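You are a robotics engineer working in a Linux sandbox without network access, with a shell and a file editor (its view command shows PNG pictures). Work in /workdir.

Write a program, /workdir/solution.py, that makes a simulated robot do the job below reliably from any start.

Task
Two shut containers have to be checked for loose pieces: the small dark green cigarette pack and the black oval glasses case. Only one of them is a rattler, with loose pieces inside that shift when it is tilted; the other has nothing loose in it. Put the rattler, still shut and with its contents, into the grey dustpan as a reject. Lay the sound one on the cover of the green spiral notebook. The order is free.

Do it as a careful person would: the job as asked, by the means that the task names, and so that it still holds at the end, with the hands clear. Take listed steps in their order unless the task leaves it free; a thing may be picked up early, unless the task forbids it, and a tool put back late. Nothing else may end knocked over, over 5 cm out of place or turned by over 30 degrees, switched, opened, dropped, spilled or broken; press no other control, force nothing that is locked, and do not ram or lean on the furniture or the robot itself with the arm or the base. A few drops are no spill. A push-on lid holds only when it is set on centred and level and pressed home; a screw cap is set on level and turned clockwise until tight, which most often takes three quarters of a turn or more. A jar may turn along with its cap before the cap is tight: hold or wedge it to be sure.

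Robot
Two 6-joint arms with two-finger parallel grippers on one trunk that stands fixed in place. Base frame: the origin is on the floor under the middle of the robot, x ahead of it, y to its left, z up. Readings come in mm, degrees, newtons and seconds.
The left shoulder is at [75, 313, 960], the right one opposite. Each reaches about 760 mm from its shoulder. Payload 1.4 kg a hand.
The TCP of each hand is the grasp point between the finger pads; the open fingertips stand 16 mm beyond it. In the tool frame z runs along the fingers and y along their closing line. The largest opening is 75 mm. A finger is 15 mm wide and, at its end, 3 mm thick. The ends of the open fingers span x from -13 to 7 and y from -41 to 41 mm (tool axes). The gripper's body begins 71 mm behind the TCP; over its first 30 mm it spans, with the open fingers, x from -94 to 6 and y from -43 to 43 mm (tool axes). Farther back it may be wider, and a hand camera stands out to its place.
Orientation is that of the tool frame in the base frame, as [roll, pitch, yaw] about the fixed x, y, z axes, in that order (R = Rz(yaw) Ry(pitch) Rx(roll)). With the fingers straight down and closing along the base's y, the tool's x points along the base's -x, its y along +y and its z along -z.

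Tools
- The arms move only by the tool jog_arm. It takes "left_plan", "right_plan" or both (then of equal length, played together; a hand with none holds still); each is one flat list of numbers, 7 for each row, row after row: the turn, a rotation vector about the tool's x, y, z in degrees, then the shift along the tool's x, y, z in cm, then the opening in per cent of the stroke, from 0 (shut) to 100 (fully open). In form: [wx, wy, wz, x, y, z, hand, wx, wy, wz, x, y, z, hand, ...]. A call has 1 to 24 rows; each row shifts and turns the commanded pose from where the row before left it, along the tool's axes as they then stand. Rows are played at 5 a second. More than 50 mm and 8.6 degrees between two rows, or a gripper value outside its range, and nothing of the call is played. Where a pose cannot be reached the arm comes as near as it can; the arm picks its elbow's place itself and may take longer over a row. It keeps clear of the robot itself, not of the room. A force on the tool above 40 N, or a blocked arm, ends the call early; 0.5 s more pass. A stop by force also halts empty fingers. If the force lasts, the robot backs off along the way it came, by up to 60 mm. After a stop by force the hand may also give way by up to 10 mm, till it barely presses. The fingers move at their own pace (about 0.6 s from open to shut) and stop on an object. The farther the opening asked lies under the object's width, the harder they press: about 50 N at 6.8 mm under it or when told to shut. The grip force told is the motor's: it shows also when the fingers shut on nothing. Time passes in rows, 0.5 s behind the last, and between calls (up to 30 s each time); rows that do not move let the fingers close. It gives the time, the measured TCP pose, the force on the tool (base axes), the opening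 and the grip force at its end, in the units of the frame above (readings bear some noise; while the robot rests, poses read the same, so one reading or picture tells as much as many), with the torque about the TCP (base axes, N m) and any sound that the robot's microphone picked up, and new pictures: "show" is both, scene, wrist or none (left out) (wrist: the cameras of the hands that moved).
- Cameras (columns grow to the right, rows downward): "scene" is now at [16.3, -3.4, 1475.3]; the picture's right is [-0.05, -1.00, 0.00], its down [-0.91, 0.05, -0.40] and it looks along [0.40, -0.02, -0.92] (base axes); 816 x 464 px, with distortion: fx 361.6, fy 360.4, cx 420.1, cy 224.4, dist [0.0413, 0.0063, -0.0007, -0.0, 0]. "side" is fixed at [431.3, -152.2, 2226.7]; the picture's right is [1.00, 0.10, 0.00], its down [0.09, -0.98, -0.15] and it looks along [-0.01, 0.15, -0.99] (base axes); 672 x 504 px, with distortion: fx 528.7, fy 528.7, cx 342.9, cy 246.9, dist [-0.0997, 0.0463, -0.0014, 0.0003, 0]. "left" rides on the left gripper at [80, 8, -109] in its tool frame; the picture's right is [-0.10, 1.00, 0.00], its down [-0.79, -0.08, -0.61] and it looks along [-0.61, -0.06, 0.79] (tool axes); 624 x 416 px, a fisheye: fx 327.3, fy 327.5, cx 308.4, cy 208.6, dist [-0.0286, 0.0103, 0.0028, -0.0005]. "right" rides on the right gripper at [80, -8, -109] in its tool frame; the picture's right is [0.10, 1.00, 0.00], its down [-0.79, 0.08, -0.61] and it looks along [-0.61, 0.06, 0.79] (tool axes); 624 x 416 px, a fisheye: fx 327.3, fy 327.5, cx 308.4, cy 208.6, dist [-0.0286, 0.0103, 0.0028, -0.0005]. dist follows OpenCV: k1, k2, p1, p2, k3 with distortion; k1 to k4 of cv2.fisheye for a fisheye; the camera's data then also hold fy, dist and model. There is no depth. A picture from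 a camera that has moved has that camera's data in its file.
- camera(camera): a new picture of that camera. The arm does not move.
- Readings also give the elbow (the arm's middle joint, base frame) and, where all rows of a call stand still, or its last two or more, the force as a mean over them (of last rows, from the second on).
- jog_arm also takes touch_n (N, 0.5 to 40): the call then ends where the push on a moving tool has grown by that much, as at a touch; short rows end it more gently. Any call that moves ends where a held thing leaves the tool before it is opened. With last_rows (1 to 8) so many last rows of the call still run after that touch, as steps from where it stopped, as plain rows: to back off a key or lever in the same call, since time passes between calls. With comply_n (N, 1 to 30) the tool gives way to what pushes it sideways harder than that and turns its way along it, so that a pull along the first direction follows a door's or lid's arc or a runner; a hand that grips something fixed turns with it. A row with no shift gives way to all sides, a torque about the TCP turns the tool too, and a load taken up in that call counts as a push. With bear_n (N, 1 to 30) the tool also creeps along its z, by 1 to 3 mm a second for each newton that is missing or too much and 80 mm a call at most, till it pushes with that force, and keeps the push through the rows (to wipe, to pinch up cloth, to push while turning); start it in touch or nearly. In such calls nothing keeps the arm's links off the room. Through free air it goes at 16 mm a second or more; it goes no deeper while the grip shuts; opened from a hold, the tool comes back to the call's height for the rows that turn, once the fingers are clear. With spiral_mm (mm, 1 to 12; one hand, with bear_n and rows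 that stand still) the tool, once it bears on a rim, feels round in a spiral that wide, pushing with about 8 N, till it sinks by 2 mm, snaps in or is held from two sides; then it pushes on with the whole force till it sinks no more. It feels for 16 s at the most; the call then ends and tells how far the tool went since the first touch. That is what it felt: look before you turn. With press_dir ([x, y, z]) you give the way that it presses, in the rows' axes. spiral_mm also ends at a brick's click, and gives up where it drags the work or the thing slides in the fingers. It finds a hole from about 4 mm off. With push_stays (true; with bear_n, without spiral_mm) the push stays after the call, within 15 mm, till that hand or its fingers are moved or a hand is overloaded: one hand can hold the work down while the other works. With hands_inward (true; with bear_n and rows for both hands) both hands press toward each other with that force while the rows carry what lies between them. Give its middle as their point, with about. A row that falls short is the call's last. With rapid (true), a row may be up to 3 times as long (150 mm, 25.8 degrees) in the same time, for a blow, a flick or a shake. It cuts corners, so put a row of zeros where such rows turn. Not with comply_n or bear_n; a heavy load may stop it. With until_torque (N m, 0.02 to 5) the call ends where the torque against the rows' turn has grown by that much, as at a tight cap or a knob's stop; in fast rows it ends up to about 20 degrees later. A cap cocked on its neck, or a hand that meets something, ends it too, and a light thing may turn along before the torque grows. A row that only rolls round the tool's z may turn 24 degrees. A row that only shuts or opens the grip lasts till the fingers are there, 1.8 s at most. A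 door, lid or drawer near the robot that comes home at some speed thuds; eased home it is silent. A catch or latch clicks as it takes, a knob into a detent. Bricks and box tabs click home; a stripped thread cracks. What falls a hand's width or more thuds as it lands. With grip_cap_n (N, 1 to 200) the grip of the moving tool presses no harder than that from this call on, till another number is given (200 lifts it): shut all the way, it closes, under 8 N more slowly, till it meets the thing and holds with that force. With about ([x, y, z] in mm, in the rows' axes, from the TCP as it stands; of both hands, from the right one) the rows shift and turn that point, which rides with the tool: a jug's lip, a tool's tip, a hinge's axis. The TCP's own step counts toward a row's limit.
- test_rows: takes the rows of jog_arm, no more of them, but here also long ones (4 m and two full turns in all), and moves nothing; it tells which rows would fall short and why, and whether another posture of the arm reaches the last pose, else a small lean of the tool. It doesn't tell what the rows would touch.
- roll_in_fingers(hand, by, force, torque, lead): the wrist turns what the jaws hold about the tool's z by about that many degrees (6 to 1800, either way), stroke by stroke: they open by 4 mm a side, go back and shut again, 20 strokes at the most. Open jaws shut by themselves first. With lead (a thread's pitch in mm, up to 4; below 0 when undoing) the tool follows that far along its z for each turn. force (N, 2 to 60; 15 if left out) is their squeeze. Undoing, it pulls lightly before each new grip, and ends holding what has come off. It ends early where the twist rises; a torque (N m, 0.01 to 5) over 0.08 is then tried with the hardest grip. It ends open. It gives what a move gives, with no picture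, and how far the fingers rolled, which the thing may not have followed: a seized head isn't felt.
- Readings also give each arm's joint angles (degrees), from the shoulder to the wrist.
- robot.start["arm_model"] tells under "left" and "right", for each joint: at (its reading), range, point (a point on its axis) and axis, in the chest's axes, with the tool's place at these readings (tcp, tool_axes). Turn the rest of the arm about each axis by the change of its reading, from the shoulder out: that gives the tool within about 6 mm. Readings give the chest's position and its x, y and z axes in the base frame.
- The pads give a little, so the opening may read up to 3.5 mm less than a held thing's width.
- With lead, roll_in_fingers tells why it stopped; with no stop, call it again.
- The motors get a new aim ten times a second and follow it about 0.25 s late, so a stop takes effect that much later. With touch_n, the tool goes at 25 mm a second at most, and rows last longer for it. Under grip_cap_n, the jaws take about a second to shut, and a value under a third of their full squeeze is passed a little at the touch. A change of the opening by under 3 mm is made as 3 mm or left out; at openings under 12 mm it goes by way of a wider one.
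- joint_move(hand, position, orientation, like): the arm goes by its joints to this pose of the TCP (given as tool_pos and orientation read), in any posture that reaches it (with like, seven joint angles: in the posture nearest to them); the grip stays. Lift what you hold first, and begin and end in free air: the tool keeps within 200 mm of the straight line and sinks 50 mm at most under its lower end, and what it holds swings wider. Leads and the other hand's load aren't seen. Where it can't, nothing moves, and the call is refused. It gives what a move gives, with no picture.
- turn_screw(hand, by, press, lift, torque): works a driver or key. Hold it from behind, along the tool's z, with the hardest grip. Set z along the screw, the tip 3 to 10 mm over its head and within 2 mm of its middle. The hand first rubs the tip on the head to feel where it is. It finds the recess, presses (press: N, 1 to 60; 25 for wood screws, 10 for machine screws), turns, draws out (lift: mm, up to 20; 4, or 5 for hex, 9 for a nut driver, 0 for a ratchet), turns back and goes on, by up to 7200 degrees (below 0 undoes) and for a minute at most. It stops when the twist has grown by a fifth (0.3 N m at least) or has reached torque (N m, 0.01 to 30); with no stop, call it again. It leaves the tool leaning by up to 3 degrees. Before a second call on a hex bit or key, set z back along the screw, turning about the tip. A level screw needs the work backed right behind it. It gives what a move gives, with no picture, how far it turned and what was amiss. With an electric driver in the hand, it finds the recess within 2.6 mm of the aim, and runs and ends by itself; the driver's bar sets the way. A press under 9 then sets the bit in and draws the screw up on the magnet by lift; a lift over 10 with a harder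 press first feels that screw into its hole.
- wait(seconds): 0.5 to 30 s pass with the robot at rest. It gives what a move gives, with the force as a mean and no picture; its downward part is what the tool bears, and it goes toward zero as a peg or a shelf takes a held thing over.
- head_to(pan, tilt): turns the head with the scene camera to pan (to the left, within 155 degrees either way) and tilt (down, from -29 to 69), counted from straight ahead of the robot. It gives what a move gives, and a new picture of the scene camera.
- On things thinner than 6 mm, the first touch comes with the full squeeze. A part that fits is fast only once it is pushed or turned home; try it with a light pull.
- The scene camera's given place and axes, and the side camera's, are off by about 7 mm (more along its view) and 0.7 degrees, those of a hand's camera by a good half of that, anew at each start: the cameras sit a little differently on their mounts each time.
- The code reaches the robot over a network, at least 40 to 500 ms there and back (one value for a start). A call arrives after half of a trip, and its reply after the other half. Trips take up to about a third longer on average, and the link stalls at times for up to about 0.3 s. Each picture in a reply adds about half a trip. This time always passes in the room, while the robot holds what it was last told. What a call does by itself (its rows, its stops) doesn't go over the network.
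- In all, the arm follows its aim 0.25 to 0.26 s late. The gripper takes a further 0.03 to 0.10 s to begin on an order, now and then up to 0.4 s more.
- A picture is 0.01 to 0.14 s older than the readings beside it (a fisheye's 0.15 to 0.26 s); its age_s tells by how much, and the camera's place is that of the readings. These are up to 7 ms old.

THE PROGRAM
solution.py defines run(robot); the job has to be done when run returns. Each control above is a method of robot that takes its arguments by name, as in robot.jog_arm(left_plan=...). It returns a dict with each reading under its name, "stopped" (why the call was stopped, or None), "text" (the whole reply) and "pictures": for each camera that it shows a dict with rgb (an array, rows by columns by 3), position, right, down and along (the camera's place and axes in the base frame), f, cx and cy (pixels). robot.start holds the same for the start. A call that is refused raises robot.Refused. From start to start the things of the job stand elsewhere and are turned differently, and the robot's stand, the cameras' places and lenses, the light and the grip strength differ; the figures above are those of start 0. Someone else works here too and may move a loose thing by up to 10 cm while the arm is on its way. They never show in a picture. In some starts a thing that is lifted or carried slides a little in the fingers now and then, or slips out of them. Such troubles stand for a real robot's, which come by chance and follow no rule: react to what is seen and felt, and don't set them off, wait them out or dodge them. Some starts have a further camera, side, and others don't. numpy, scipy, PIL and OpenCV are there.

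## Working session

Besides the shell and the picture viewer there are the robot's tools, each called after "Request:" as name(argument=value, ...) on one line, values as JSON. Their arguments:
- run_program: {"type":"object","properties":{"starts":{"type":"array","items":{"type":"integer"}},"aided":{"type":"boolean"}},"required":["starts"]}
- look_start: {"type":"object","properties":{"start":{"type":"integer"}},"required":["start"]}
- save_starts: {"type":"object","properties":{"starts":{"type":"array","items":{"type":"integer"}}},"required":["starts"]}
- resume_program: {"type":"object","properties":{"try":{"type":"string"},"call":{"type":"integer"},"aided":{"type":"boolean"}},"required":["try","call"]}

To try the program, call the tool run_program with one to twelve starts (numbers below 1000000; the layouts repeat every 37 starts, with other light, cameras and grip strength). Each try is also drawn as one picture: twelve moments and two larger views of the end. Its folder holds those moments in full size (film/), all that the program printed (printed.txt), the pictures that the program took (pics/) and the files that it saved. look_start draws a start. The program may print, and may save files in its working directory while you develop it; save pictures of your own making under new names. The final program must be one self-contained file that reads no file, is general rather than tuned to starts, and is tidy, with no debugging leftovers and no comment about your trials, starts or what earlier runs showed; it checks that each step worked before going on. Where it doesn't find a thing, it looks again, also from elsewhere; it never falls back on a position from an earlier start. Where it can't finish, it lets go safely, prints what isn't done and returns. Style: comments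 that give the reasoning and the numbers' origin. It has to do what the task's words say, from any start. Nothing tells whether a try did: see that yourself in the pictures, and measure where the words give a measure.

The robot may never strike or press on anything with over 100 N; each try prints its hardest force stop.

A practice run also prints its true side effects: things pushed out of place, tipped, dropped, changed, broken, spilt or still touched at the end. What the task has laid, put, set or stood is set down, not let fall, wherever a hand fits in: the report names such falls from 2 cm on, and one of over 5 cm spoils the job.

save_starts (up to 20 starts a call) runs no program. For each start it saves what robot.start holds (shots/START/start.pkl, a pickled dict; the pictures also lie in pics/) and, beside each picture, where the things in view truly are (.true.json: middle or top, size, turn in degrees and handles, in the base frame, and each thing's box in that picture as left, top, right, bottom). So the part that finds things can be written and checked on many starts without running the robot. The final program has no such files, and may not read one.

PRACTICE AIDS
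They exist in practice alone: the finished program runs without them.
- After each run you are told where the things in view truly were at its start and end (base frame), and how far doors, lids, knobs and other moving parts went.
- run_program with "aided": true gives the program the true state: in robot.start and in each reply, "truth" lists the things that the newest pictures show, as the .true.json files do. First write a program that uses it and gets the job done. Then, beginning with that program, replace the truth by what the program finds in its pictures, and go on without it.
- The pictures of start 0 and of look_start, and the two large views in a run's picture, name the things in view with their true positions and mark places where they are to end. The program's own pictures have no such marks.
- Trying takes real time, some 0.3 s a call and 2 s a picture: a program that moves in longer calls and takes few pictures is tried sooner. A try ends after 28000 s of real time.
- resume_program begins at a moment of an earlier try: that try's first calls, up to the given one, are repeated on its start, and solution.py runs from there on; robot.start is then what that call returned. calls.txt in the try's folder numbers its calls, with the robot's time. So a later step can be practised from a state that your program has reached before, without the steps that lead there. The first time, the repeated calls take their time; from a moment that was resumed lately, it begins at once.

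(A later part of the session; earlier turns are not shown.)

```bash
cd /workdir; cat src/e_plan.py
```

```text
# ---------------------------------------------------------------------------------- planning
# Choices are weighed by costs. A cost of 1 is a small drawback, and infinity rules a choice out.

TILT = rad(60)                          # loose things slide at 45 degrees at the latest
DEPTH = 18.5                            # height of the TCP over the foot of a thing that it grips
TIP = np.array([1.0, 0.0, 17.0])        # the end of the shut fingers, in the tool's axes


def gap(points, things):
    """The least room between these points and the things; below zero a point is inside one."""
    least = np.inf
    for thing in things:
        x, y, z = ((points - thing.place) @ turn(2, thing.yaw)).T
        for x0, x1, y0, y1, top in thing.kind.blocks:
            least = min(least, np.max([x0 - x, x - x1, y0 - y, y - y1, z - top], axis=0).min())
    return least


def footprint(thing):
    """Points along a container's outline; the case's round ends count as cut off by 5 mm."""
    x, y = np.array(thing.kind.size[:2]) / 2 - (5 if thing.kind is CASE else 0)
    return apply(thing.frame, along(rectangle(-x, x, y, 0), 25))


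def margin(points, goal):
    """How far these points lie inside the goal's bed; below zero one sticks out."""
    x0, x1, half_width, _ = goal.kind.bed
    x, y, _ = apply(np.linalg.inv(goal.frame), points).T
    return np.min([x - x0, x1 - x, half_width - np.abs(y)])


def strain(arm, thing, grip, things):
    """Cost of holding a thing where it lies.

    The head's places are off by about 20 mm, so 25 mm of room and 20 degrees in each joint should be spare.
    """
    tool = thing.frame @ grip
    slack = arm.slack(tool)
    if slack < 0:
        return np.inf
    higher = [other for other in things if other.place[2] + other.kind.size[2] > thing.place[2] + 3]
    room = gap(apply(tool, OPEN_HAND), higher)
    return np.inf if room < -3 else max(1 - slack / rad(20), 0) * 3 + max(1 - room / 25, 0) ** 2 * 6


def grips(kind):
    """Ways to hold a container across its width: (cost, the tool's pose in its frame).

    A lean of about 20 degrees lays more of the pads along the thing, which steadies it. Leaning farther
    adds reach, and so does holding it nearer to one end. The grip is deep, so that the thing can slide
    a long way before it falls: it leaves 2 mm under the tips.
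    """
    return [(((lean - 20) / 18) ** 2 + max(lean - 35, 0) / 5 + (shift / 14) ** 2,
             pose(turn(2, end) @ [-shift, 0, DEPTH], facing(end, rad(lean))))
            for end in (0, np.pi) for lean in (0, 10, 20, 28, 35, 40, 45) for shift in kind.shifts]


def way_in(kind, grip):
    """Where the fingers go down for a grip.

    The case and its strap leave them only 1 mm a side at the middle. So they go down 44 mm from it,
    where the strap is lower, and then glide along to the middle, which centres the case.
    """
    return pose([np.copysign(44, grip[0, 3]), 0, DEPTH], grip[:3, :3]) if kind is CASE else grip


def holds_on(arm, thing, things):
    """The grips that this arm can take on a thing where it lies, with their costs."""
    found = [(cost + max(strain(arm, thing, tool, things) for tool in (grip, way_in(thing.kind, grip))), grip)
             for cost, grip in grips(thing.kind)]
    return [(cost, grip) for cost, grip in found if cost < np.inf]


def berths_on(goal, kind):
    """Places for a container on or in its goal: (cost, the container there), the best first."""
    x0, x1, half_width, height = goal.kind.bed
    found = []
    for yaw in goal.yaw + rad(np.arange(0, 360, 15)):
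        outline = footprint(Thing(kind, np.zeros(3), yaw))
        for x in np.arange(-45, 46, 15) + (x0 + x1) / 2:
            for y in np.linspace(-0.7, 0.7, 11) * half_width:
                berth = Thing(kind, apply(goal.frame, [x, y, height]), yaw)
                room = margin(outline + berth.place, goal)
                if room > (-8 if goal.kind is NOTEBOOK else 0):     # an end may overhang the cover, but not a wall
                    found.append((max(1 - room / 50, 0) ** 2 * 12 + np.hypot(x - (x0 + x1) / 2, y) / 60, berth))
    return sorted(found, key=lambda entry: entry[0])


def best_berth(arm, grip, berths, things):
    """The cheapest of these berths for a thing held with this grip: (cost, berth)."""
    best = np.inf, None
    for cost, berth in berths:
        if cost >= best[0]:
            break
        cost += strain(arm, berth, grip, things)
        if cost < best[0]:
            best = cost, berth
    return best


def bare_berths(view, ground, lifted, things):
    """Places on the bare desk for a container, each with the room that is left around it: a list for each turn.

    The floor is as grey as the desk, so only the area about `ground` counts, where things have lain.
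    """
    cell = 5.0
    plan = Plan(view, MIDDLE, 460, cell)
    log, usable = view.sample(view.log, plan.pixels)
    light = view.sample(view.paint, plan.pixels)[0][..., LIGHT]

    def covered(thing, rim):
        inside = np.abs((plan.places - thing.place) @ turn(2, thing.yaw))[..., :2] < np.array(thing.kind.size[:2]) / 2 + rim
        return inside.all(axis=2)

    # Edges of things are steeper than 4 % a cell; the arms' soft shadows are not.
    steep = np.hypot(*np.gradient(cv2.GaussianBlur(log, (0, 0), 0.8), axis=(0, 1))).max(axis=2) > 0.04
    bare = usable & (light > 0.5) & ~steep | covered(lifted, 25)        # the rim takes in its shadow and what it hides
    for thing in things:        # the dustpan's floor looks like the desk, too
        bare &= ~covered(thing, 0)
    room = cell * cv2.distanceTransform(np.uint8(bare), cv2.DIST_L2, 5)
    hull = cv2.convexHull(np.array(ground, np.float32)[:, :2].copy())
    spots = np.array([place for place, radius in zip(plan.places[20:-20:3, 20:-20:3].reshape(-1, 3), room[20:-20:3, 20:-20:3].flat)
                      if cv2.pointPolygonTest(hull, (float(place[0]), float(place[1])), True) > -0.8 * radius])
    found = []
    for yaw in rad(np.arange(0, 180, 15)):
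        outline = footprint(Thing(lifted.kind, np.zeros(3), yaw))
        cells = np.round((spots.reshape(-1, 1, 3) + outline - plan.places[0, 0]) / cell).astype(int)
        found.append([(least, Thing(lifted.kind, spot, yaw))
                      for spot, least in zip(spots, room[cells[..., 0], cells[..., 1]].min(axis=1)) if least >= cell])
    return found


def relay_berths(giver, taker, kind, choices, berths, things):
    """Of these places on the desk, those from which the taker can go on to one of the berths."""
    onward = [(cost + best_berth(taker, grip, berths, things)[0], grip) for cost, grip in grips(kind)]
    onward = sorted([(cost, grip) for cost, grip in onward if cost < np.inf], key=lambda entry: entry[0])[:16]

    def cramped(room):      # the open fingers stand out by up to 20 mm
        return max(1 - room / 30, 0) ** 2 * 10

    def far(place):         # a hand leans out easily from 380 to 520 mm
        return sum(max(abs(apart(place, arm.root) - 450) - 70, 0) for arm in (taker, giver)) / 40

    found = []
    for alike in choices:
        for room, berth in sorted(alike, key=lambda entry: cramped(entry[0]) + far(entry[1].place))[:18:2]:
            if gap(footprint(berth), things) > 8:
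                cost = cramped(room) + min([np.inf] + [cost + strain(taker, berth, grip, things) for cost, grip in onward])
                found += [(cost, berth), (cost, replace(berth, yaw=berth.yaw + np.pi))]
    return found


def pushing_pose(arm, tip, roll, tilt):
    """The steepest pose in which the shut fingers, coming from the arm's root, reach this place.

    Rolled on its side the hand can lean by 67 degrees before its body is as low as its tips. The
    fingers stand 44 mm off the wrist's axis, so turning them back toward it by 7 degrees adds reach.
    """
    for lean in rad(np.arange(25, 68, 2)):
        axes = tilt.T @ facing(bearing(tip - arm.root) - np.sign(roll) * rad(7), lean, roll)
        tool = pose(tip - axes @ TIP, axes)
        if arm.slack(tool) > (rad(10) if lean < rad(60) else 0):
            return tool
    return None


def strokes(pack, root, reach):
    """Ways to move the pack with the shut fingers: (worth, where the tips go down, direction, length).

    Flat on its top the fingers only slide. But with their tips past an edge that faces away from the
    robot they rest on that edge, and the pack follows them. Such an edge is nearest when the pack lies
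    about 35 degrees askew, so a pack at the limit of their reach is first turned that way.
    """
    out = (pack.place - root) * [1, 1, 0] / apart(pack.place, root)
    across = np.cross(UP, out)
    corners = apply(pack.frame, rectangle(-PACK.size[0] / 2, PACK.size[0] / 2, PACK.size[1] / 2, 6))    # at the tips' height
    half_span = ((corners - pack.place) @ across).max()
    length = np.clip(apart(pack.place, root) - 490, 50, 100)        # grips are easy within about 500 mm
    to_turn = abs(np.degrees(np.arccos(abs(pack.frame[:3, 0] @ out))) - 35)
    for side in zip(corners, corners[1:]):
        normal = np.cross(side[1] - side[0], UP) / apart(*side)
        away, hand = normal @ out, np.copysign(1, normal @ across)
        if away > np.cos(rad(68)):
            # The fingers slide along the edge if they are drawn more than about 40 degrees off its normal.
            way = turn(2, hand * max(np.arccos(min(away, 1)) - rad(35), 0)) @ -out
            for point in np.linspace(*side, 13):
                # The tips should be 13 mm outside the edge: their half width and the arm's error.
                past = min(13 / away, 25, reach - apart(point, root))
                aside = abs((point - pack.place) @ across)
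                sureness = np.clip((past * away + 3) / 13, 0.01, 1) * np.clip((half_span - aside + 3) / 15, 0, 1)
                yield sureness * (1 + away) / 2 * (1 - aside / 200), point + past * out, way, length
        if -0.6 < away < 0.2 and to_turn > 13:
            # A push next to a side's near corner turns the pack by about a degree a mm; it follows that corner in.
            near, far = sorted(side, key=lambda corner: apart(corner, root))
            way = turn(2, -hand * rad(25)) @ -normal
            yield 0.3 if away < 0 else 0.2, near + 16 * (far - near) / apart(*side) - 14 * way, way, 20 + to_turn


def best_stroke(arm, pack, things, tilt, chance):
    """The tool's poses along the best stroke that keeps the hand and the pack off the other things.

    Chance has a part in the choice, so that a stroke which did nothing is not simply repeated.
    """
    inward = arm.inward(pack.place)
    reach = next(reach for reach in range(790, 0, -2) if all(pushing_pose(
        arm, pack.place + 6 * UP + (apart(pack.place, arm.root) - reach) * inward, roll, tilt) is not None
        for roll in (np.pi / 2, -np.pi / 2)))
    choices = [(worth * part * np.cos(bend) ** 4, start, turn(2, bend) @ way * length * part)
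               for worth, start, way, length in strokes(pack, arm.root, reach - 1)
               for worth in [worth * chance.uniform(0.75, 1)] for part in (1, 0.7, 0.4) for bend in rad([0, 20, -20])]
    for _, start, step in sorted(choices, key=lambda choice: -choice[0]):
        if min(gap(footprint(pack) + step * part, things) for part in (0.5, 1)) < 8:
            continue
        # The fingers push with their straight edge, which is on the camera's side, if there is room for it.
        roll = np.copysign(np.pi / 2, np.cross(step, inward)[2])
        for roll in (roll, -roll):
            path = [pushing_pose(arm, point, roll, tilt) for point in np.linspace(start, start + step, 3)]
            if all(tool is not None and gap(apply(tool, hand_points(0)), things) > 8 for tool in path):
                return path
    return None


def tilted(arm, spot, heading, angle):
    """The tool's pose with its load tilted lengthwise above a spot, as low as both stay clear."""
    axes = turn(2, heading) @ arm.grip[:3, :3] @ turn(1, angle)
    points = np.vstack([hand_points(arm.load.size[1]), apply(np.linalg.inv(arm.grip), arm.load.hull)])
    return pose([*spot[:2], DESK + CARRY + 5 - (points @ axes[2]).min()], axes)


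def tilting_poses(arm, spot):
    """Poses near a spot with the load level, tilted one way and tilted the other.

    The wrist can't tilt both ways in one place, so each pose has a place and a heading of its own.
    """
    steps = [np.array([x, y, 0]) for x in range(-150, 151, 50) for y in range(-150, 151, 50)]
    choices = []
    for angle in (0, TILT, -TILT):
        poses = [tilted(arm, spot, heading, angle) for heading in rad(np.arange(0, 360, 15))]
        choices.append([(np.linalg.norm(step) / 100, arm.angles(shifted(tool, step)), shifted(tool, step))
                        for tool in poses for step in steps if arm.slack(shifted(tool, step)) > rad(3 if angle else 10)])
    if not all(choices):
        raise Trouble(f'the {arm.side} arm has no room to tilt the {arm.load.name}')
    costs, angles = ([np.array([choice[k] for choice in some]) for some in choices] for k in (0, 1))
    # Each tilted pose should be near the level one in its joints, and that near the present pose.
    ways = [costs[k] + np.linalg.norm(angles[0][:, None] - angles[k], axis=2) for k in (1, 2)]
    total = costs[0] + sum(way.min(axis=1) for way in ways) + np.linalg.norm(angles[0] - arm.angles(arm.aim), axis=1) / 4
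    level = np.argmin(total)
    return choices[0][level][2], choices[1][ways[0][level].argmin()][2], choices[2][ways[1][level].argmin()][2]
```

```bash
cd /workdir; cat src/f_hand.py
```

```text
# ---------------------------------------------------------------------------------- handling

SHIFT = 0.12        # N m; a change of torque that stands out from the joints' friction, which makes up to 0.09
SINK = 7.0          # a load that has slid this far toward the fingertips has used up half of its hold


def look_at(arm, thing, postures=()):
    """Find a thing in the picture that came with the arm's last move, as it is given or in another posture.

    Returns it, the hand's true tilt and, for the case, the side of its strap.
    """
    view, pivot = arm.view(), arm.tool[:3, 3]
    sighting = or_upset(find_from_hand(view, thing, pivot), postures,
                        lambda posture: find_from_hand(view, replace(thing, kind=posture), pivot), thing)
    if rank(sighting, thing) < 0.5:
        raise Trouble(f'the {arm.side} hand does not see the {thing.kind.name} where it was')
    found = sighting.thing
    if abs(wrap(found.yaw - thing.yaw)) > np.pi / 2:        # keep the same end in front
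        found = replace(found, yaw=found.yaw + np.pi)
    return found, sighting.tilt, strap_side(view, as_shown(found, sighting.tilt, pivot)) if found.kind is CASE else 0


def pull_in(arm, pack, things, postures, chance):
    """Draw the pack toward the robot with one stroke of the shut fingers."""
    # Look from above where the stroke would begin. The arm rests first, as a picture is older than the readings.
    path = best_stroke(arm, pack, things, np.eye(3), chance) or [
        pose(pack.place + 40 * arm.inward(pack.place), facing(bearing(pack.place - arm.root), rad(60), np.pi / 2))]
    arm.opening = 0
    arm.swing(shifted(path[0], 80 * UP), rest=3, show=True)
    found, tilt, _ = look_at(arm, pack, postures)
    if moved(found, pack, 50, 25):
        raise Trouble('the pack has been moved')
    arm.learn_offset(found.place - pack.place)
    pack, things = found, [replace(thing, place=thing.place + found.place - pack.place) for thing in things]
    path = best_stroke(arm, pack, things, tilt, chance)
    if path is None:
        raise Trouble('there is no room to draw the pack in')
    # The hand may have to roll over first, which takes its camera underneath.
    arm.swing(shifted(path[0], 80 * UP), shifted(path[0], 38 * UP), rest=2, show=True)
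    found = look_at(arm, pack)[0]
    if moved(found, pack, 15, 12):
        raise Trouble('the pack has been moved')
    path = [shifted(tool, found.place - pack.place) for tool in path]
    # Behind the pack the fingers come to rest on its far edge; the soft arm then presses with about 5 N.
    arm.move(path[0], pace=10)
    lag = np.clip(path[0][2, 3] - arm.tool[2, 3], -8, 8) + arm.aim[2, 3] - path[0][2, 3]
    for tool in path[1:]:
        arm.line(arm.within_reach(shifted(tool, lag * UP)), pace=10)
    arm.rise(CARRY + 40)


def close_in(arm, thing, grip, postures):
    """Bring the open fingers down around a container, looking on the way.

    Returns the container as it was last seen, at the height that the fingertips felt.
    """
    kind, tilt, strap = thing.kind, np.eye(3), 0

    def backed(distance):
        """That pose, drawn back along the fingers. Case and strap together are centred 5 mm off its axis."""
        tool = thing.frame @ shifted(grip, [0, 5 * np.sign(strap), 0])
        axes = tilt.T @ tool[:3, :3]
        return pose(tool[:3, 3] - distance * axes[:, 2], axes)

    def off(distance):
        """How far the hand is from there: across the thing, and in height."""
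        error = arm.tool[:3, 3] - backed(distance)[:3, 3]
        return abs(error @ thing.frame[:3, 1]), error[2]

    arm.opening = 75
    arm.swing(shifted(backed(110), backed(0)[:3, 0] * 15), show=True)
    found, tilt, strap = look_at(arm, thing, postures)
    if moved(found, thing, 60, 25):
        raise Trouble(f'the {kind.name} has been moved')
    arm.learn_offset(found.place - thing.place)
    thing = found
    if thing.kind.size != kind.size:        # it is to be tipped over, so the fingers stay near its top
        grip = pose(thing.kind.size[2] * UP, grip[:3, :3])
    if arm.slack(backed(0)) < -rad(3):
        raise Trouble(f'the {kind.name} is harder to reach than it seemed')
    # Someone may move it until the last moment, so look twice more; 28 mm back the tips are just above it.
    for distance in (60, 28):
        arm.move(backed(distance), rest=1, show=True)
        found, tilt, side = look_at(arm, thing)
        if moved(found, thing, 18, 12):
            raise Trouble(f'the {kind.name} has been moved')
        thing, strap = found, strap + side
    for _ in range(3):          # the less room the fingers have, the better they are centred
        if off(28)[0] > (1.8 if kind is CASE else 4.5):
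            arm.move(backed(28))
    # The camera tells heights only within 12 mm. So the tips are sent 7 mm too deep, where the soft arm
    # lays them on the desk with a few newtons, and the push is then taken back.
    lag = np.clip(arm.aim[2, 3] - arm.tool[2, 3], -8, 2)
    arm.move(shifted(backed(0), -7 * UP), pace=8)
    if off(0)[1] > 13:
        raise Trouble(f'the fingers did not get down beside the {kind.name}')
    arm.rise(arm.tool[2, 3] + lag + 3.5 - arm.aim[2, 3])
    return replace(thing, place=thing.place + (off(0)[1] + 2) * UP)


def pick_up(arm, thing, grip, postures):
    """Grip a container and lift it. One that has fallen onto its side or end is only laid flat."""
    kind, entry = thing.kind, way_in(thing.kind, grip)
    thing = close_in(arm, thing, entry, postures)
    if thing.kind.size != kind.size:
        # A finger meets it after 27 mm at most and takes it over its edge in 20 more, away from the desk's rim.
        across = thing.frame[:3, 1]
        step = np.copysign(55, across @ (MIDDLE - thing.place)) * across + 8 * UP
        arm.line(arm.within_reach(shifted(arm.aim, step)), pace=8)
        arm.rise(CARRY)
        raise Trouble(f'the {kind.name} had to be laid flat first')
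    if entry is not grip:
        def left_to_glide():
            return grip[0, 3] - apply(np.linalg.inv(thing.frame), arm.tool[:3, 3])[0]

        arm.line(arm.within_reach(shifted(arm.aim, left_to_glide() * thing.frame[:3, 0])), pace=8)
        if abs(left_to_glide()) > 20:
            raise Trouble(f'the fingers did not glide along the {kind.name}')
    arm.opening = 0
    arm.play([arm.aim] * 3, grip_cap_n=kind.squeeze)
    if not kind.widths[0] < arm.read('width') < kind.widths[1]:
        raise Trouble(f'the fingers did not get a square hold on the {kind.name}')
    arm.load, arm.source = thing.kind, thing
    arm.grip, arm.width = np.linalg.inv(thing.frame) @ arm.tool, arm.read('width')
    arm.rise(CARRY + 15, pace=25)


def has_slid(arm):
    """Find the level load in the last picture, note where it now sits and tell if it needs a new grip."""
    view, tool = arm.view(), arm.tool
    frame = tool @ np.linalg.inv(arm.grip)
    guesses = [Thing(arm.load, apply(frame, step), bearing(frame[:3, 0]))
               for step in ([0, 0, 0], [0, 0, -8], [10, 0, -3], [-10, 0, -3])]
    sighting = max((refine(view, guess, tool[:3, 3], (12, 8, 5, 3, 3)) for guess in guesses), key=rank)
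    if rank(sighting) > 0.45:
        place = apply(np.linalg.inv(sighting.thing.frame), tool[:3, 3])
        if arm.load is CASE:        # too little shows of its ends to tell a shift along it
            place[0] = arm.grip[0, 3]
        arm.grip = pose(place, arm.grip[:3, :3])
    rolled = arm.read('width') < arm.width - 3      # the case's oval section narrows as it rolls or sinks
    return rolled or arm.grip[2, 3] > DEPTH + 3 + SINK or abs(arm.grip[0, 3]) > arm.load.size[0] / 2 - 12


class Check:
    """What tilting has shown of one container; it is kept over several grips.

    Loose pieces may be heard. They also stay at the end that was down last, which shows in the
    torque about the fingers' closing line once the container is level again.
    """

    def __init__(self):
        self.shifts = []        # that torque's change, for each time that both ends were down
        self.sounds = 0

    @property
    def signs(self):
        """Above 1 the container rattles. A single sound may come from elsewhere."""
        return max(abs(np.mean(self.shifts or [0])) / SHIFT, self.sounds / 1.5)

    @property
    def done(self):
        """A quiet container needs one round, and one that shows any sign gets five."""
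        return len(self.shifts) >= (1 if self.signs < 0.5 else 5)

    def tilt(self, arm, spot):
        """Tilt the load to each end in turn, until the check is done or the load needs a new grip."""
        level, *ends = tilting_poses(arm, spot)
        # Friction adds 0.03 N m against each joint's last motion, so they all come to rest from the same side.
        beside = arm.links(arm.angles(level) + rad([3, -5, 4, 4, 4, 4]))[1]
        arm.swing(level, show=True)
        while not self.done:
            arm.sounds, torques = 0, []
            for end in ends:
                if has_slid(arm):
                    return
                arm.swing(end, beside, level, rest=1, show=True)
                torques.append(np.dot(arm.read('moment'), arm.tool[:3, 1]))
            self.shifts.append(torques[0] - torques[1])
            self.sounds += arm.sounds
        print(f'Tilted the {arm.load.name}:', 'it rattles.' if self.signs > 1 else 'nothing was heard or felt.')


def lower(arm, berth):
    """Lower the load onto a berth until the arm stalls, and ease the push again.

    The force reading is mostly friction, but a touch shows plainly as a hand that sinks by less than
    half of what it is told. A load that has turned in the fingers touches early, with one end; a
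    further step lays it flat. Returns how far above the berth's height the load has come to rest.
    """
    target = berth.frame @ arm.grip
    if arm.tool[2, 3] > target[2, 3] + 35:
        arm.move(shifted(target, 22 * UP))
    heights, lag = [arm.tool[2, 3] - target[2, 3]], arm.aim[:3, 3] - arm.tool[:3, 3]
    while heights[-1] > -35 and len(heights) < 15:
        if len(heights) == 1 or heights[-2] - heights[-1] > 6.5:        # still in free air, so steer
            lag = arm.aim[:3, 3] - arm.tool[:3, 3]
            arm.move(shifted(target, (heights[-1] - 9) * UP))
        else:
            arm.rise(-9)
        heights.append(arm.tool[2, 3] - target[2, 3])
        steps = 2 if heights[-1] < 12 else 3
        if len(heights) > steps and heights[-1 - steps] - heights[-1] < 4.5 * steps:
            arm.line(arm.within_reach(pose(arm.tool[:3, 3] + lag - 2 * UP, arm.aim[:3, :3])))
            return heights[-1]
    raise Trouble(f'nothing bears the {berth.kind.name} at its place')


def let_go(arm):
    arm.opening, arm.load = 75, None
    arm.play([arm.aim] * 2)
    arm.rise(CARRY + 20)
```

```bash
cd /workdir; cat src/g_job.py; cat dev/tail.py; cat dev/tr.sh
```

```text
# --------------------------------------------------------------------------------------- job

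class Job:
    """Each round starts from a fresh look at the desk and does the next thing that is missing."""

    def __init__(self, robot):
        self.robot = robot
        self.arms = Arm(robot, 'left'), Arm(robot, 'right')
        self.things = {}        # as the head last saw them
        self.ground = []        # places where things have lain
        self.overview = None    # the head's last picture with nothing in the way
        self.clutter = None     # its first, with the containers hidden: what still looks like that is neither of them
        self.postures = {}      # other faces on which a container may lie since it was last touched
        self.known_berths = {}  # by container and goal, for as long as the things lie as they do
        self.moves = {CASE: 0, PACK: 0}
        self.checks = {CASE: Check(), PACK: Check()}
        self.laid = {}          # where containers were set down, unless they have been touched since
        self.misses = 0         # rounds in a row that ended in trouble
        self.chance = np.random.default_rng(0)

    def goal_of(self, kind):
        """Exactly one container rattles. Pieces that fit in the pack may be too light to hear or feel,
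        so it is the rattler unless the case shows signs, and the stronger ones."""
        rattler = CASE if self.checks[CASE].signs > max(self.checks[PACK].signs, 1) else PACK
        return DUSTPAN if kind is rattler else NOTEBOOK

    def views(self):
        """Pictures of the desk from ever other sides, each with its shift against the head's places."""
        for pan, tilt in ((5, 55), (30, 48), (-25, 52)):
            yield View(self.robot.head_to(pan=pan, tilt=tilt)['pictures']['scene']), np.zeros(3)
        for arm in self.arms:       # from here a hand's camera sees the desk from x = 300 to 750 past its fingers
            arm.swing(pose([330, 240 * arm.outward, DESK + 280], facing(0, rad(12))), show=True)
            view = arm.view()
            arm.park()
            yield view, arm.offset

    def seek(self, kind, view, offset):
        """The best sighting of a thing in one view: its rank, and the thing in the head's places."""
        # An upset container shows so little of itself that it is looked for only where clutter is ruled out.
        expected, postures = self.laid.get(kind), self.postures.get(kind, ()) if view is self.overview else ()
        find = partial(find_from_afar, view, middles=TILES + offset)
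        sighting = or_upset(find(kind, expected=expected), postures, find, expected)
        return rank(sighting, expected), Thing(kind, sighting.thing.place - offset, sighting.thing.yaw)

    def survey(self):
        """Find all four things, with both arms out of the way."""
        for arm in self.arms:
            arm.park()
        ranks, things, eyes = dict.fromkeys((PACK, CASE, NOTEBOOK, DUSTPAN), 0), {}, {}
        for count, (view, offset) in enumerate(self.views()):
            if count == 0:
                self.overview = view
                if self.clutter:
                    view.rule_out(self.clutter)
            for kind in [kind for kind in ranks if ranks[kind] < 0.7]:
                sureness, thing = self.seek(kind, view, offset)
                if sureness > ranks[kind]:
                    ranks[kind], things[kind], eyes[kind] = sureness, thing, view.place
            # A thing in the clear ranks above 0.8, under glare or on a dark ground about 0.65, and clutter below 0.6.
            if min(ranks.values()) >= (0.7 if count < 2 else 0.6):
                break
        for kind in ranks:
            if ranks[kind] < 0.5:
                raise Trouble(f'the {kind.name} was not found')
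        self.things = things
        if not self.clutter:
            self.clutter = self.overview
            for kind in (PACK, CASE):
                self.clutter.hide(apply(things[kind].frame, kind.hull))
        for kind in (PACK, CASE):       # what lies on a goal is higher than the desk, and so nearer to the eye
            thing, eye = things[kind], eyes[kind]
            for goal in (NOTEBOOK, DUSTPAN):
                higher = thing.place + (eye - thing.place) * goal.bed[3] / (eye[2] - DESK)
                if margin([higher], things[goal]) > 0:
                    things[kind] = replace(thing, place=higher)
        self.ground += [thing.place for thing in self.things.values()]
        self.ground += list(apply(self.things[NOTEBOOK].frame, rectangle(-90, 90, 60, 0)))

    def goals_have_moved(self, arm):
        """Look past the working arm at the notebook and the dustpan, and note any new place."""
        view = View(self.robot.camera(camera='scene')['pictures']['scene'])
        arm.hide_in(view)
        changed = False
        for kind in (NOTEBOOK, DUSTPAN):
            old = self.things[kind]
            there = refine(view, old)
            if there.seen > 0.3 and there.quality > 0.75 and not moved(there.thing, old, 12, 6):
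                continue
            new = find_from_afar(view, kind, [old.place], 130)
            if new.seen > 0.3 and new.quality > max(0.7, there.quality) and moved(new.thing, old, 12, 6):
                self.things[kind], changed = new.thing, True
        if changed:
            self.known_berths.clear()
        return changed

    def missing(self):
        """The containers that are not yet checked and at their goals. The head's places of two things
        in one picture agree within about 10 mm, so that much more may seem to stick out than was planned."""
        return [kind for kind in (CASE, PACK) if not self.checks[kind].done or kind not in self.laid
                or margin(footprint(self.things[kind]), self.things[self.goal_of(kind)]) < -18]

    def nearest_arm(self, thing):
        return min(self.arms, key=lambda arm: apart(arm.root, thing.place))

    def seen_by(self, arm, kind):
        """A thing, and the list of the others, in an arm's own readings."""
        things = {key: replace(thing, place=thing.place + arm.offset) for key, thing in self.things.items()}
        return things.pop(kind), list(things.values())

    def berths(self, arm, kind):
        """Where a container may be taken, in this arm's readings: to its goal, or to the desk, where
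        the arm that is nearest to that goal takes it with a new grip. Each such stop costs more."""
        goal = self.things[self.goal_of(kind)]
        if (kind, goal) not in self.known_berths:       # they take a second to work out, while a load may slide
            giver, taker = self.nearest_arm(self.things[kind]), self.nearest_arm(goal)
            others = [thing for key, thing in self.things.items() if key is not kind]
            direct, choices = berths_on(goal, kind), bare_berths(self.overview, self.ground, self.things[kind], others)
            relays = relay_berths(giver, taker, kind, choices, direct, others)
            relays = [(cost + 2 + 2 * self.moves[kind], berth) for cost, berth in relays]
            self.known_berths[kind, goal] = sorted(direct + relays, key=lambda entry: entry[0])
        return [(cost, replace(berth, place=berth.place + arm.offset)) for cost, berth in self.known_berths[kind, goal]]

    def plan(self, kind):
        """The arm, grip and berth for a container's next move. After trouble, chance brings in other grips."""
        plans = []
        for arm in self.arms:
            thing, others = self.seen_by(arm, kind)
            holds = holds_on(arm, thing, others)
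            berths = self.berths(arm, kind) if holds else []
            for cost, grip in holds:
                onward, berth = best_berth(arm, grip, berths, others)
                if berth:
                    plans.append((cost + onward + self.chance.uniform(0, 2 * max(self.misses - 1, 0)), arm, grip, berth))
        if not plans:
            raise Trouble(f'no arm can take the {kind.name} to the {self.goal_of(kind).name}')
        return min(plans, key=lambda plan: plan[0])[1:]

    def bring(self, kind):
        """Pick a container up, check it if that is still to do, and set it down at or nearer to its goal."""
        arm, grip, berth = self.plan(kind)
        before = arm.offset
        self.laid.pop(kind, None)
        postures, self.postures[kind] = self.postures.get(kind, ()), UPSET[kind]
        pick_up(arm, self.seen_by(arm, kind)[0], grip, postures)
        if not self.checks[kind].done:      # near the berth is well inside the desk's edges, should it fall
            self.checks[kind].tilt(arm, 0.3 * arm.source.place + 0.7 * (berth.place + arm.offset - before))
        for _ in range(4):
            _, berth = best_berth(arm, arm.grip, self.berths(arm, kind), self.seen_by(arm, kind)[1])
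            if berth is None:
                raise Trouble(f'the {kind.name} is not held so that it could be set down at its goal')
            arm.swing(shifted(berth.frame @ arm.grip, CARRY * UP), show=True)
            has_slid(arm)
            if self.goals_have_moved(arm):
                continue
            arm.move(shifted(berth.frame @ arm.grip, 22 * UP))
            if not self.goals_have_moved(arm):
                break
            arm.rise(CARRY - 10)
        else:
            raise Trouble(f'the goal of the {kind.name} does not stay in one place')
        if lower(arm, berth) > 22:      # the arm's own error in height is 12 mm at most
            raise Trouble(f'something is under the {kind.name}')
        let_go(arm)
        self.laid[kind] = replace(berth, place=(berth.place - arm.offset) * [1, 1, 0] + DESK * UP)
        self.postures[kind] = () if arm.source.kind is kind else UPSET[kind]
        self.moves[kind] += 1

    def advance(self):
        """Do the next step. A pack beyond a good grip's reach is drawn in first: the low hand needs the room
        that the case would take up on the notebook. If that fails time and again, any grip is tried in between."""
        missing = self.missing()
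        if PACK in missing:
            arm = self.nearest_arm(self.things[PACK])
            pack, others = self.seen_by(arm, PACK)
            good = 3.5 if self.misses % 3 < 2 else np.inf
            if apart(pack.place, arm.root) > 540 and not any(cost < good for cost, _ in holds_on(arm, pack, others)):
                return pull_in(arm, pack, others, self.postures.get(PACK, ()), self.chance)
        return self.bring(missing[0])

    def recover(self):
        """Leave both hands empty and above everything. A load goes back to where it came from."""
        for arm in self.arms:
            for attempt in range(4):
                try:
                    if arm.load:
                        if attempt < 2:
                            arm.rise(max(DESK + CARRY + 30 - arm.tool[2, 3], 0))
                            arm.swing(shifted(arm.source.frame @ arm.grip, CARRY * UP))
                        else:       # the way back is barred, so it goes down where it is
                            frame = arm.tool @ np.linalg.inv(arm.grip)
                            arm.source = Thing(arm.load, np.array([*frame[:2, 3], DESK]), bearing(frame[:3, 0]))
                        lower(arm, arm.source)
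                        let_go(arm)
                    if arm.tool[2, 3] < DESK + CARRY + 20:
                        if arm.opening == 0 and arm.read('width') > 3:      # something is between the fingers
                            arm.opening = min(arm.read('width') + 10, 75)
                            arm.play([arm.aim] * 2)
                        arm.rise(DESK + CARRY + 45 - arm.tool[2, 3])
                    break
                except Trouble as trouble:
                    print(f'While clearing the {arm.side} hand: {trouble}.')

    def work(self):
        """A job without trouble takes 3 to 8 rounds; give up after 30, or after 10 bad ones in a row."""
        for rounds_left in range(30, -1, -1):
            try:
                self.survey()
                if not self.missing():
                    print('Done:', ' and '.join(f'the {kind.name} lies {"in" if self.goal_of(kind) is DUSTPAN else "on"} '
                                                f'the {self.goal_of(kind).name}' for kind in (CASE, PACK)) + '.')
                    return
                if not rounds_left:
                    break
                self.advance()
                self.misses = 0
            except Trouble as trouble:
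                print(f'Looking again: {trouble}.')
                self.recover()
                self.misses += 1
                if self.misses == 10:
                    break
        for kind in self.missing() if self.things else (CASE, PACK):
            print(f'Not done: the {kind.name} is not', 'set down at its goal.' if self.checks[kind].done else 'checked and sorted.')


def run(robot):
    Job(robot).work()


# ---- development logging (not part of the final program)
import pickle as _pickle, time as _time
_LOG = []
def _say(*a):
    with open('trace.txt', 'a') as f: print(*a, file=f)
def _n(v, d=0): return '[' + ' '.join('%.*f' % (d, x) for x in np.ravel(v)) + ']'
def _th(t): return '%s %s %.0f' % (t.kind.name.split()[-1], _n(t.place), np.degrees(wrap(t.yaw)))
_PH = ['']; _CUR = ['']
class _Robot:
    def __init__(s, r): s.r = r; s.start = r.start; s.Refused = r.Refused; s.n = 0; _LOG.append(dict(call='start', r=r.start, ph='', n=0))
    def __getattr__(s, name):
        def call(**k):
            s.n += 1; r = getattr(s.r, name)(**k); _LOG.append(dict(call=name, k=k, r=r, ph=_PH[-1], n=s.n)); _Robot.last = s.n; return r
        return call
def _truth():
    for e in _LOG[::-1]:
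        if e['r'].get('pictures'): return {t['name']: t for t in e['r'].get('truth') or []}
def _wrap(name, after=None, owner=None):
    f = getattr(owner, name) if owner else globals()[name]
    def g(*a, **k):
        for x in a:
            if isinstance(x, Thing) and not after: _CUR[0] = x.kind.name
        if not after: _PH.append(name); _say('==', name, *[_th(x) for x in a if isinstance(x, Thing)])
        try: out = f(*a, **k)
        except Trouble as t:
            if not after: _say('!!', name, t)
            raise
        finally:
            if not after: _PH.pop()
        if after: after(out, *a, **k)
        elif isinstance(out, float): _say('  ->', round(out, 2))
        return out
    setattr(owner, name, g) if owner else globals().__setitem__(name, g)
def _sight(s, view, *a, **k):
    t = _truth().get(s.thing.kind.name); _LOG[-1].setdefault('sight', []).append((s.thing.kind.name, s.thing.place, s.thing.yaw, s.tilt, s.seen, s.quality))
    _say('   see', _th(s.thing), '' if s.thing.kind in (PACK, CASE, NOTEBOOK, DUSTPAN) else 'UPSET%d' % s.thing.kind.size[2], 'q%.2f s%.2f' % (s.quality, s.seen), _n(Rotation.from_matrix(s.tilt).as_rotvec(degrees=True)[:2], 1), 'TRUE %s %s t%s' % (_n(t['centre']), t['yaw'], t['tilt']) if t else '')
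_play = Arm.play
def _logged(a, path, *x, **k):
    try: _play(a, path, *x, **k)
    finally:
        r = a.readings; _LOG[-1].update(side=a.side, aim=a.aim, load=a.load and a.load.name, grip=a.grip, mount=a.mount, offset=a.offset)
        _say('%d %s t%.1f n%d at%s err%s e%.0f F%s w%.1f g%.0f' % (_Robot.last, a.side[0], r['time_s'], len(path), _n(a.tool[:3, 3]), _n(a.tool[:3, 3] - a.aim[:3, 3]), a.read('joint angles')[3], _n(a.read('contact_force')), a.read('width'), a.read('grasp_force')), (lambda t: 'T%s t%s' % (_n(t['centre']), t['tilt']) if t else '')(_tr(_CUR[0])), r.get('heard') or '', (r['stopped'] or '')[:150])
Arm.play = _logged
for _f in ('find_from_afar', 'find_from_hand'): _wrap(_f, _sight)
for _f in ('pull_in', 'pick_up', 'lower'): _wrap(_f)
for _f in ('survey', 'recover'): _wrap(_f, None, Job)
def _tr(name):
    for e in _LOG[::-1]:
        for t in e['r'].get('truth') or []:
            if t['name'] == name: return t
def _sunk(out, arm):
    t = _tr(arm.load.name)
    _say('   held', _n(arm.grip[:3, 3], 1), out, 'TRUE dz %.0f t%s' % (arm.tool[2, 3] - t['centre'][2] + arm.load.size[2] / 2, t['tilt']) if t else '')
_wrap('has_slid', _sunk)
_wrap('strap_side', lambda out, *a: _say('   strap %.2f' % out))
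_wrap('tilt', lambda out, c, *a: _say('   check', _n(c.shifts, 3), c.sounds, c.done), Check)
_wrap('goals_have_moved', lambda out, j, a: _say('   goals moved', out), Job)
_wrap('plan', lambda out, j, k: _say('   plan', out[0].side, 'lean %.0f shift %.0f' % (np.degrees(np.arccos(-out[1][2, 2])), np.hypot(*out[1][:2, 3])), _th(out[2])), Job)
_run = run
def run(robot):
    try: _run(_Robot(robot))
    finally: _pickle.dump(_LOG, open('log.pkl', 'wb'))
#!/bin/sh
# tr.sh RUN FROM TO : trace lines
grep -v "see notebook\|see dustpan" runs/$1/trace.txt | cut -c1-${4:-140} | awk -v a=$2 -v b=$3 '$1 ~ /^[0-9]+$/ {n=$1} n>=a && n<=b'
```

```bash
cd /workdir; sh dev/tr.sh 042_start176 0 75 150; cat runs/042_start176/printed.txt | tail -20
```

```text
== survey
1 l t2.1 n7 at[145 566 1005] err[-2 -2 1] e89 F[-1 -2 -0] w75.0 g0   
2 r t5.1 n12 at[146 -569 1002] err[-1 -2 -2] e88 F[1 -7 2] w75.0 g0   
   see pack [744 355 743] 122  q1.00 s1.00 [0.0 0.0] TRUE [737 340 753] 34.0 t0
   see case [387 368 743] 101  q1.00 s1.00 [0.0 0.0] TRUE [385 352 763] 101.0 t1
== pull_in pack [744 355 743] 122
4 l t12.7 n18 at[767 360 843] err[-1 -2 4] e46 F[-8 -1 0] w0.0 g34 T[737 340 753] t0  
   see pack [743 349 729] 123  q0.98 s1.00 [-0.1 -1.7] TRUE [737 340 753] 34.0 t0
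5 l t17.4 n19 at[773 339 784] err[-2 -4 2] e49 F[-7 -0 2] w0.0 g34 T[737 340 753] t0  
   see pack [745 350 729] 122  q0.69 s0.87 [1.7 -1.9] TRUE [737 340 753] 34.0 t0
6 l t19.4 n5 at[781 345 753] err[2 -2 10] e42 F[-15 -1 6] w0.0 g34 T[738 340 753] t0  
7 l t20.9 n5 at[746 341 756] err[15 0 18] e44 F[-8 -1 3] w0.0 g34 T[710 331 753] t0  
8 l t22.5 n5 at[704 338 758] err[20 1 17] e43 F[2 -1 0] w0.0 g34 T[676 315 753] t0  
9 l t24.5 n7 at[680 336 852] err[-0 -2 -8] e33 F[14 1 1] w0.0 g34 T[666 311 753] t0  
== survey
10 l t27.5 n12 at[146 564 995] err[-1 -4 -8] e90 F[-0 -3 -6] w75.0 g0 T[666 311 753] t0  
   see pack [669 326 743] 143  q0.94 s1.00 [0.0 0.0] TRUE [666 311 753] 54.0 t0
   see case [387 367 743] 101  q1.00 s1.00 [0.0 0.0] TRUE [385 352 763] 101.0 t1
   plan left lean 20 shift 5 case [462 85 742] 0
== pick_up case [386 361 729] 101
12 l t33.8 n7 at[391 352 849] err[4 -1 3] e111 F[3 1 1] w75.0 g0 T[392 407 763] t1  
   see case [378 354 735] 102  q0.94 s0.76 [0.6 0.3] TRUE [392 407 763] 101.0 t1
   strap -0.81
13 l t35.4 n4 at[378 379 811] err[4 -0 3] e117 F[3 -1 1] w75.0 g0 T[394 425 763] t1  
   see case [389 425 734] 103  q0.89 s0.99 [1.1 0.6] TRUE [394 425 763] 102.0 t1
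   strap -0.44
!! pick_up the glasses case has been moved
== recover
14 l t36.9 n3 at[372 378 859] err[-2 -1 -5] e112 F[-3 -1 -3] w75.0 g0 T[394 425 763] t1  
== survey
15 l t38.7 n6 at[147 568 1000] err[0 1 -4] e88 F[-1 -4 -4] w75.0 g0 T[394 425 763] t1  
   see pack [669 326 743] 143  q0.95 s1.00 [0.0 0.0] TRUE [666 311 753] 54.0 t0
   see case [397 443 743] 102  q1.00 s1.00 [0.0 0.0] TRUE [394 425 763] 102.0 t1
   plan left lean 20 shift 5 case [455 79 748] 0
== pick_up case [388 430 735] 102
17 l t45.0 n7 at[410 335 856] err[2 -1 4] e105 F[0 0 2] w75.0 g0 T[394 425 763] t1  
   see case [384 425 729] 103  q0.91 s1.00 [-1.0 -0.0] TRUE [394 425 763] 102.0 t1
   strap -0.48
18 l t46.6 n4 at[405 361 804] err[3 -2 4] e110 F[1 -1 2] w75.0 g0 T[394 425 763] t1  
   see case [389 426 735] 103  q0.87 s1.00 [0.4 0.5] TRUE [394 425 763] 102.0 t1
   strap -0.71
19 l t48.1 n3 at[406 378 779] err[3 -0 4] e111 F[-2 -1 2] w75.0 g0 T[394 425 763] t1  
   see case [391 425 736] 103  q0.81 s1.00 [1.0 0.5] TRUE [394 425 763] 102.0 t1
   strap -0.90
20 l t49.8 n4 at[407 381 759] err[5 -2 15] e112 F[-3 -3 11] w75.0 g0 T[394 425 763] t1  
21 l t50.5 n1 at[407 381 759] err[5 -2 1] e112 F[0 -1 1] w74.8 g0 T[394 425 763] t1  
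22 l t52.4 n6 at[398 420 759] err[5 -4 1] e112 F[2 -0 1] w75.0 g0 T[391 430 763] t1  
23 l t54.2 n3 at[397 422 758] err[4 -2 0] e112 F[-2 -1 0] w71.5 g22 T[390 431 763] t1  
24 l t55.6 n4 at[390 420 844] err[-3 -4 -9] e106 F[1 -1 -4] w71.5 g22 T[383 429 848] t2  
25 l t57.8 n7 at[431 179 845] err[-2 0 -1] e97 F[-4 2 -1] w71.5 g23 T[431 182 849] t1  
   held [-4.9 -2.2 23.7] False TRUE dz 16 t1
26 l t62.1 n18 at[430 181 845] err[-3 2 -1] e97 F[-3 2 -1] w71.5 g23 T[431 185 849] t1  
   held [-4.9 -2.1 23.3] False TRUE dz 16 t1
27 l t66.6 n19 at[429 181 845] err[-4 2 -1] e97 F[-4 2 -0] w71.5 g23 T[429 185 849] t1  
   check [-0.000] 0 True
28 l t68.6 n7 at[443 76 845] err[-3 4 -1] e86 F[-4 2 -1] w71.5 g23 T[449 73 850] t4  
   held [-4.9 -1.9 24.2] False TRUE dz 14 t4
   goals moved False
30 l t70.3 n3 at[449 68 792] err[0 1 3] e89 F[1 1 1] w71.5 g22 T[457 65 797] t4  
   goals moved False
== lower case [451 74 742] 0
32 l t71.2 n1 at[447 71 783] err[1 0 3] e90 F[4 -2 -1] w71.5 g22 T[453 67 788] t4  
33 l t72.0 n1 at[445 72 774] err[-0 0 3] e91 F[-4 3 1] w71.5 g22 T[452 68 780] t4  
34 l t73.0 n1 at[446 72 771] err[0 0 9] e91 F[-4 1 4] w71.5 g22 T[453 68 776] t4  
35 l t73.8 n1 at[447 72 770] err[1 -0 17] e91 F[-3 1 8] w71.5 g22 T[453 67 776] t5  
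36 l t74.6 n1 at[447 72 771] err[-0 0 6] e91 F[1 -1 2] w71.5 g23 T[453 67 776] t5  
  -> 3.77
37 l t75.6 n2 at[448 71 770] err[1 -0 6] e91 F[-1 1 1] w75.0 g0 T[453 68 776] t1  
38 l t77.4 n6 at[445 73 856] err[-2 2 -9] e83 F[-1 0 -3] w75.0 g0 T[452 70 776] t1  
== survey
39 l t80.6 n13 at[147 568 998] err[-0 0 -6] e89 F[1 0 -2] w75.0 g0 T[452 70 776] t1  
   see pack [669 326 743] 143  q0.95 s1.00 [0.0 0.0] TRUE [666 311 753] 54.0 t0
   see case [459 78 743] 1  q0.95 s1.00 [0.0 0.0] TRUE [452 70 776] 1.0 t1
   plan left lean 40 shift 0 pack [356 -246 731] 101
== pick_up pack [656 308 729] 143
41 l t88.0 n11 at[592 357 825] err[1 -0 3] e79 F[-1 -1 1] w75.0 g0 T[666 311 753] t0  
   see pack [660 311 735] 144  q0.78 s1.00 [1.2 -1.8] TRUE [666 311 753] 54.0 t0
42 l t89.7 n4 at[631 336 802] err[1 0 5] e62 F[-6 -1 1] w75.0 g0 T[666 311 753] t0  
   see pack [662 311 737] 144  q0.83 s1.00 [1.1 -2.8] TRUE [666 311 753] 54.0 t0
43 l t91.2 n3 at[650 324 777] err[2 1 4] e50 F[-6 -0 1] w75.0 g0 T[666 311 753] t0  
   see pack [664 313 737] 144  q0.57 s1.00 [1.8 -3.2] TRUE [666 311 753] 54.0 t0
44 l t93.2 n5 at[664 314 754] err[2 3 10] e40 F[-2 -0 2] w75.0 g0 T[666 311 753] t0  
45 l t94.0 n1 at[664 314 754] err[2 3 1] e40 F[-1 0 1] w75.0 g0 T[666 311 753] t0  
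46 l t97.2 n3 at[663 313 755] err[1 2 2] e40 F[3 0 1] w45.4 g12 T[664 309 754] t0  
47 l t98.6 n4 at[656 312 838] err[-2 1 -10] e31 F[13 2 -0] w45.4 g12 T[660 308 842] t0  
48 l t101.6 n11 at[443 -67 828] err[-8 9 -19] e82 F[-3 4 -3] w45.4 g12 T[426 -57 799] t5  
   held [0.7 0.3 17.6] False TRUE dz 39 t5
49 l t106.9 n23 at[451 -75 849] err[-1 1 3] e81 F[-5 7 1] w45.4 g12 T[454 -88 851] t5  
   held [0.7 0.3 17.6] False TRUE dz 9 t5
50 l t111.2 n18 at[452 -74 849] err[0 2 3] e81 F[-4 5 0] w45.4 g12 T[455 -87 850] t4  
   held [0.7 0.3 17.6] False TRUE dz 10 t4
51 l t116.6 n23 at[453 -74 850] err[1 2 3] e80 F[0 -1 -0] w45.4 g12 T[455 -88 851] t5  
   held [0.7 0.3 17.6] False TRUE dz 10 t5
52 l t120.9 n18 at[451 -74 850] err[-1 3 3] e81 F[-4 5 -0] w45.4 g12 T[454 -87 851] t4  
   held [0.7 0.3 17.6] False TRUE dz 9 t4
53 l t126.2 n23 at[450 -75 849] err[-1 2 2] e81 F[-4 4 0] w45.4 g12 T[453 -88 850] t4  
   held [0.7 0.3 17.6] False TRUE dz 9 t4
54 l t130.6 n18 at[452 -74 849] err[0 3 2] e81 F[-4 4 1] w45.4 g12 T[455 -86 850] t5  
   check [0.061 0.068 0.037] 0 True
55 l t132.7 n7 at[362 -241 839] err[2 1 4] e39 F[-4 6 -1] w45.3 g12 T[357 -262 834] t0  
   held [0.7 0.3 17.6] False TRUE dz 15 t0
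   goals moved True
57 l t135.0 n3 at[320 -279 840] err[-1 -1 5] e32 F[-4 8 1] w45.3 g12 T[314 -301 835] t2  
   held [0.7 0.3 17.6] False TRUE dz 15 t2
   goals moved False
59 l t136.8 n4 at[322 -281 775] err[-2 2 3] e33 F[-3 6 2] w45.3 g12 T[317 -302 770] t1  
   goals moved False
== lower pack [324 -284 737] 113
61 l t137.9 n1 at[324 -284 768] err[-2 1 4] e34 F[-3 6 1] w45.3 g12 T[318 -305 763] t2  
62 l t138.7 n1 at[325 -286 762] err[0 -2 8] e35 F[-5 11 4] w45.4 g12 T[319 -307 759] t2  
63 l t139.5 n1 at[326 -289 762] err[2 -5 17] e34 F[0 -3 1] w45.3 g12 T[320 -310 758] t1  
64 l t140.3 n1 at[326 -287 763] err[0 -3 7] e34 F[-4 8 2] w45.3 g12 T[320 -308 758] t1  
  -> 6.77
65 l t141.5 n2 at[327 -287 763] err[2 -3 8] e34 F[-2 3 2] w75.0 g0 T[315 -310 758] t0  
66 l t143.5 n6 at[320 -271 845] err[-0 2 -10] e34 F[-4 8 -1] w75.0 g0 T[314 -310 758] t0  
== survey
67 l t148.8 n23 at[150 571 1003] err[3 3 -1] e87 F[2 3 1] w75.0 g0 T[314 -310 758] t0  
   see pack [306 -306 743] 113  q0.78 s1.00 [0.0 0.0] TRUE [314 -310 758] 24.0 t0
   see case [417 59 743] 73  q0.87 s1.00 [0.0 0.0] TRUE [411 54 776] -106.0 t15
   plan left lean 20 shift 5 case [455 77 748] -180
== pick_up case [401 43 748] 73
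69 l t156.8 n14 at[430 135 869] err[1 0 4] e89 F[-3 0 1] w75.0 g0 T[411 54 776] t15  
   see case [403 62 751] 74  q0.91 s1.00 [2.7 -0.4] TRUE [411 54 776] -106.0 t15
   strap 0.48
70 l t158.4 n4 at[418 129 825] err[4 1 5] e98 F[1 -0 2] w75.0 g0 T[411 54 776] t15  
   see case [407 60 752] 74  q0.84 s1.00 [2.1 -0.5] TRUE [411 54 776] -106.0 t15
   strap 0.58
71 l t159.9 n3 at[417 113 797] err[4 -0 6] e98 F[0 1 3] w75.0 g0 T[411 54 776] t15  
   see case [409 61 753] 75  q0.81 s1.00 [1.7 -0.6] TRUE [411 54 776] -106.0 t15
   strap 0.65
72 l t161.8 n5 at[416 106 773] err[5 1 15] e98 F[-6 4 8] w75.0 g0 T[411 54 776] t15  
73 l t162.6 n1 at[416 106 773] err[5 1 3] e98 F[-2 2 1] w75.0 g0 T[411 54 776] t15  
74 l t164.4 n6 at[401 68 773] err[0 2 3] e97 F[-4 3 2] w75.0 g0 T[404 49 776] t15  
75 l t165.8 n3 at[402 68 774] err[1 2 3] e97 F[-1 1 2] w70.5 g22 T[404 49 776] t15  
Looking again: the glasses case has been moved.
Tilted the glasses case: nothing was heard or felt.
Tilted the cigarette pack: nothing was heard or felt.
Done: the glasses case lies on the notebook and the cigarette pack lies in the dustpan.
```

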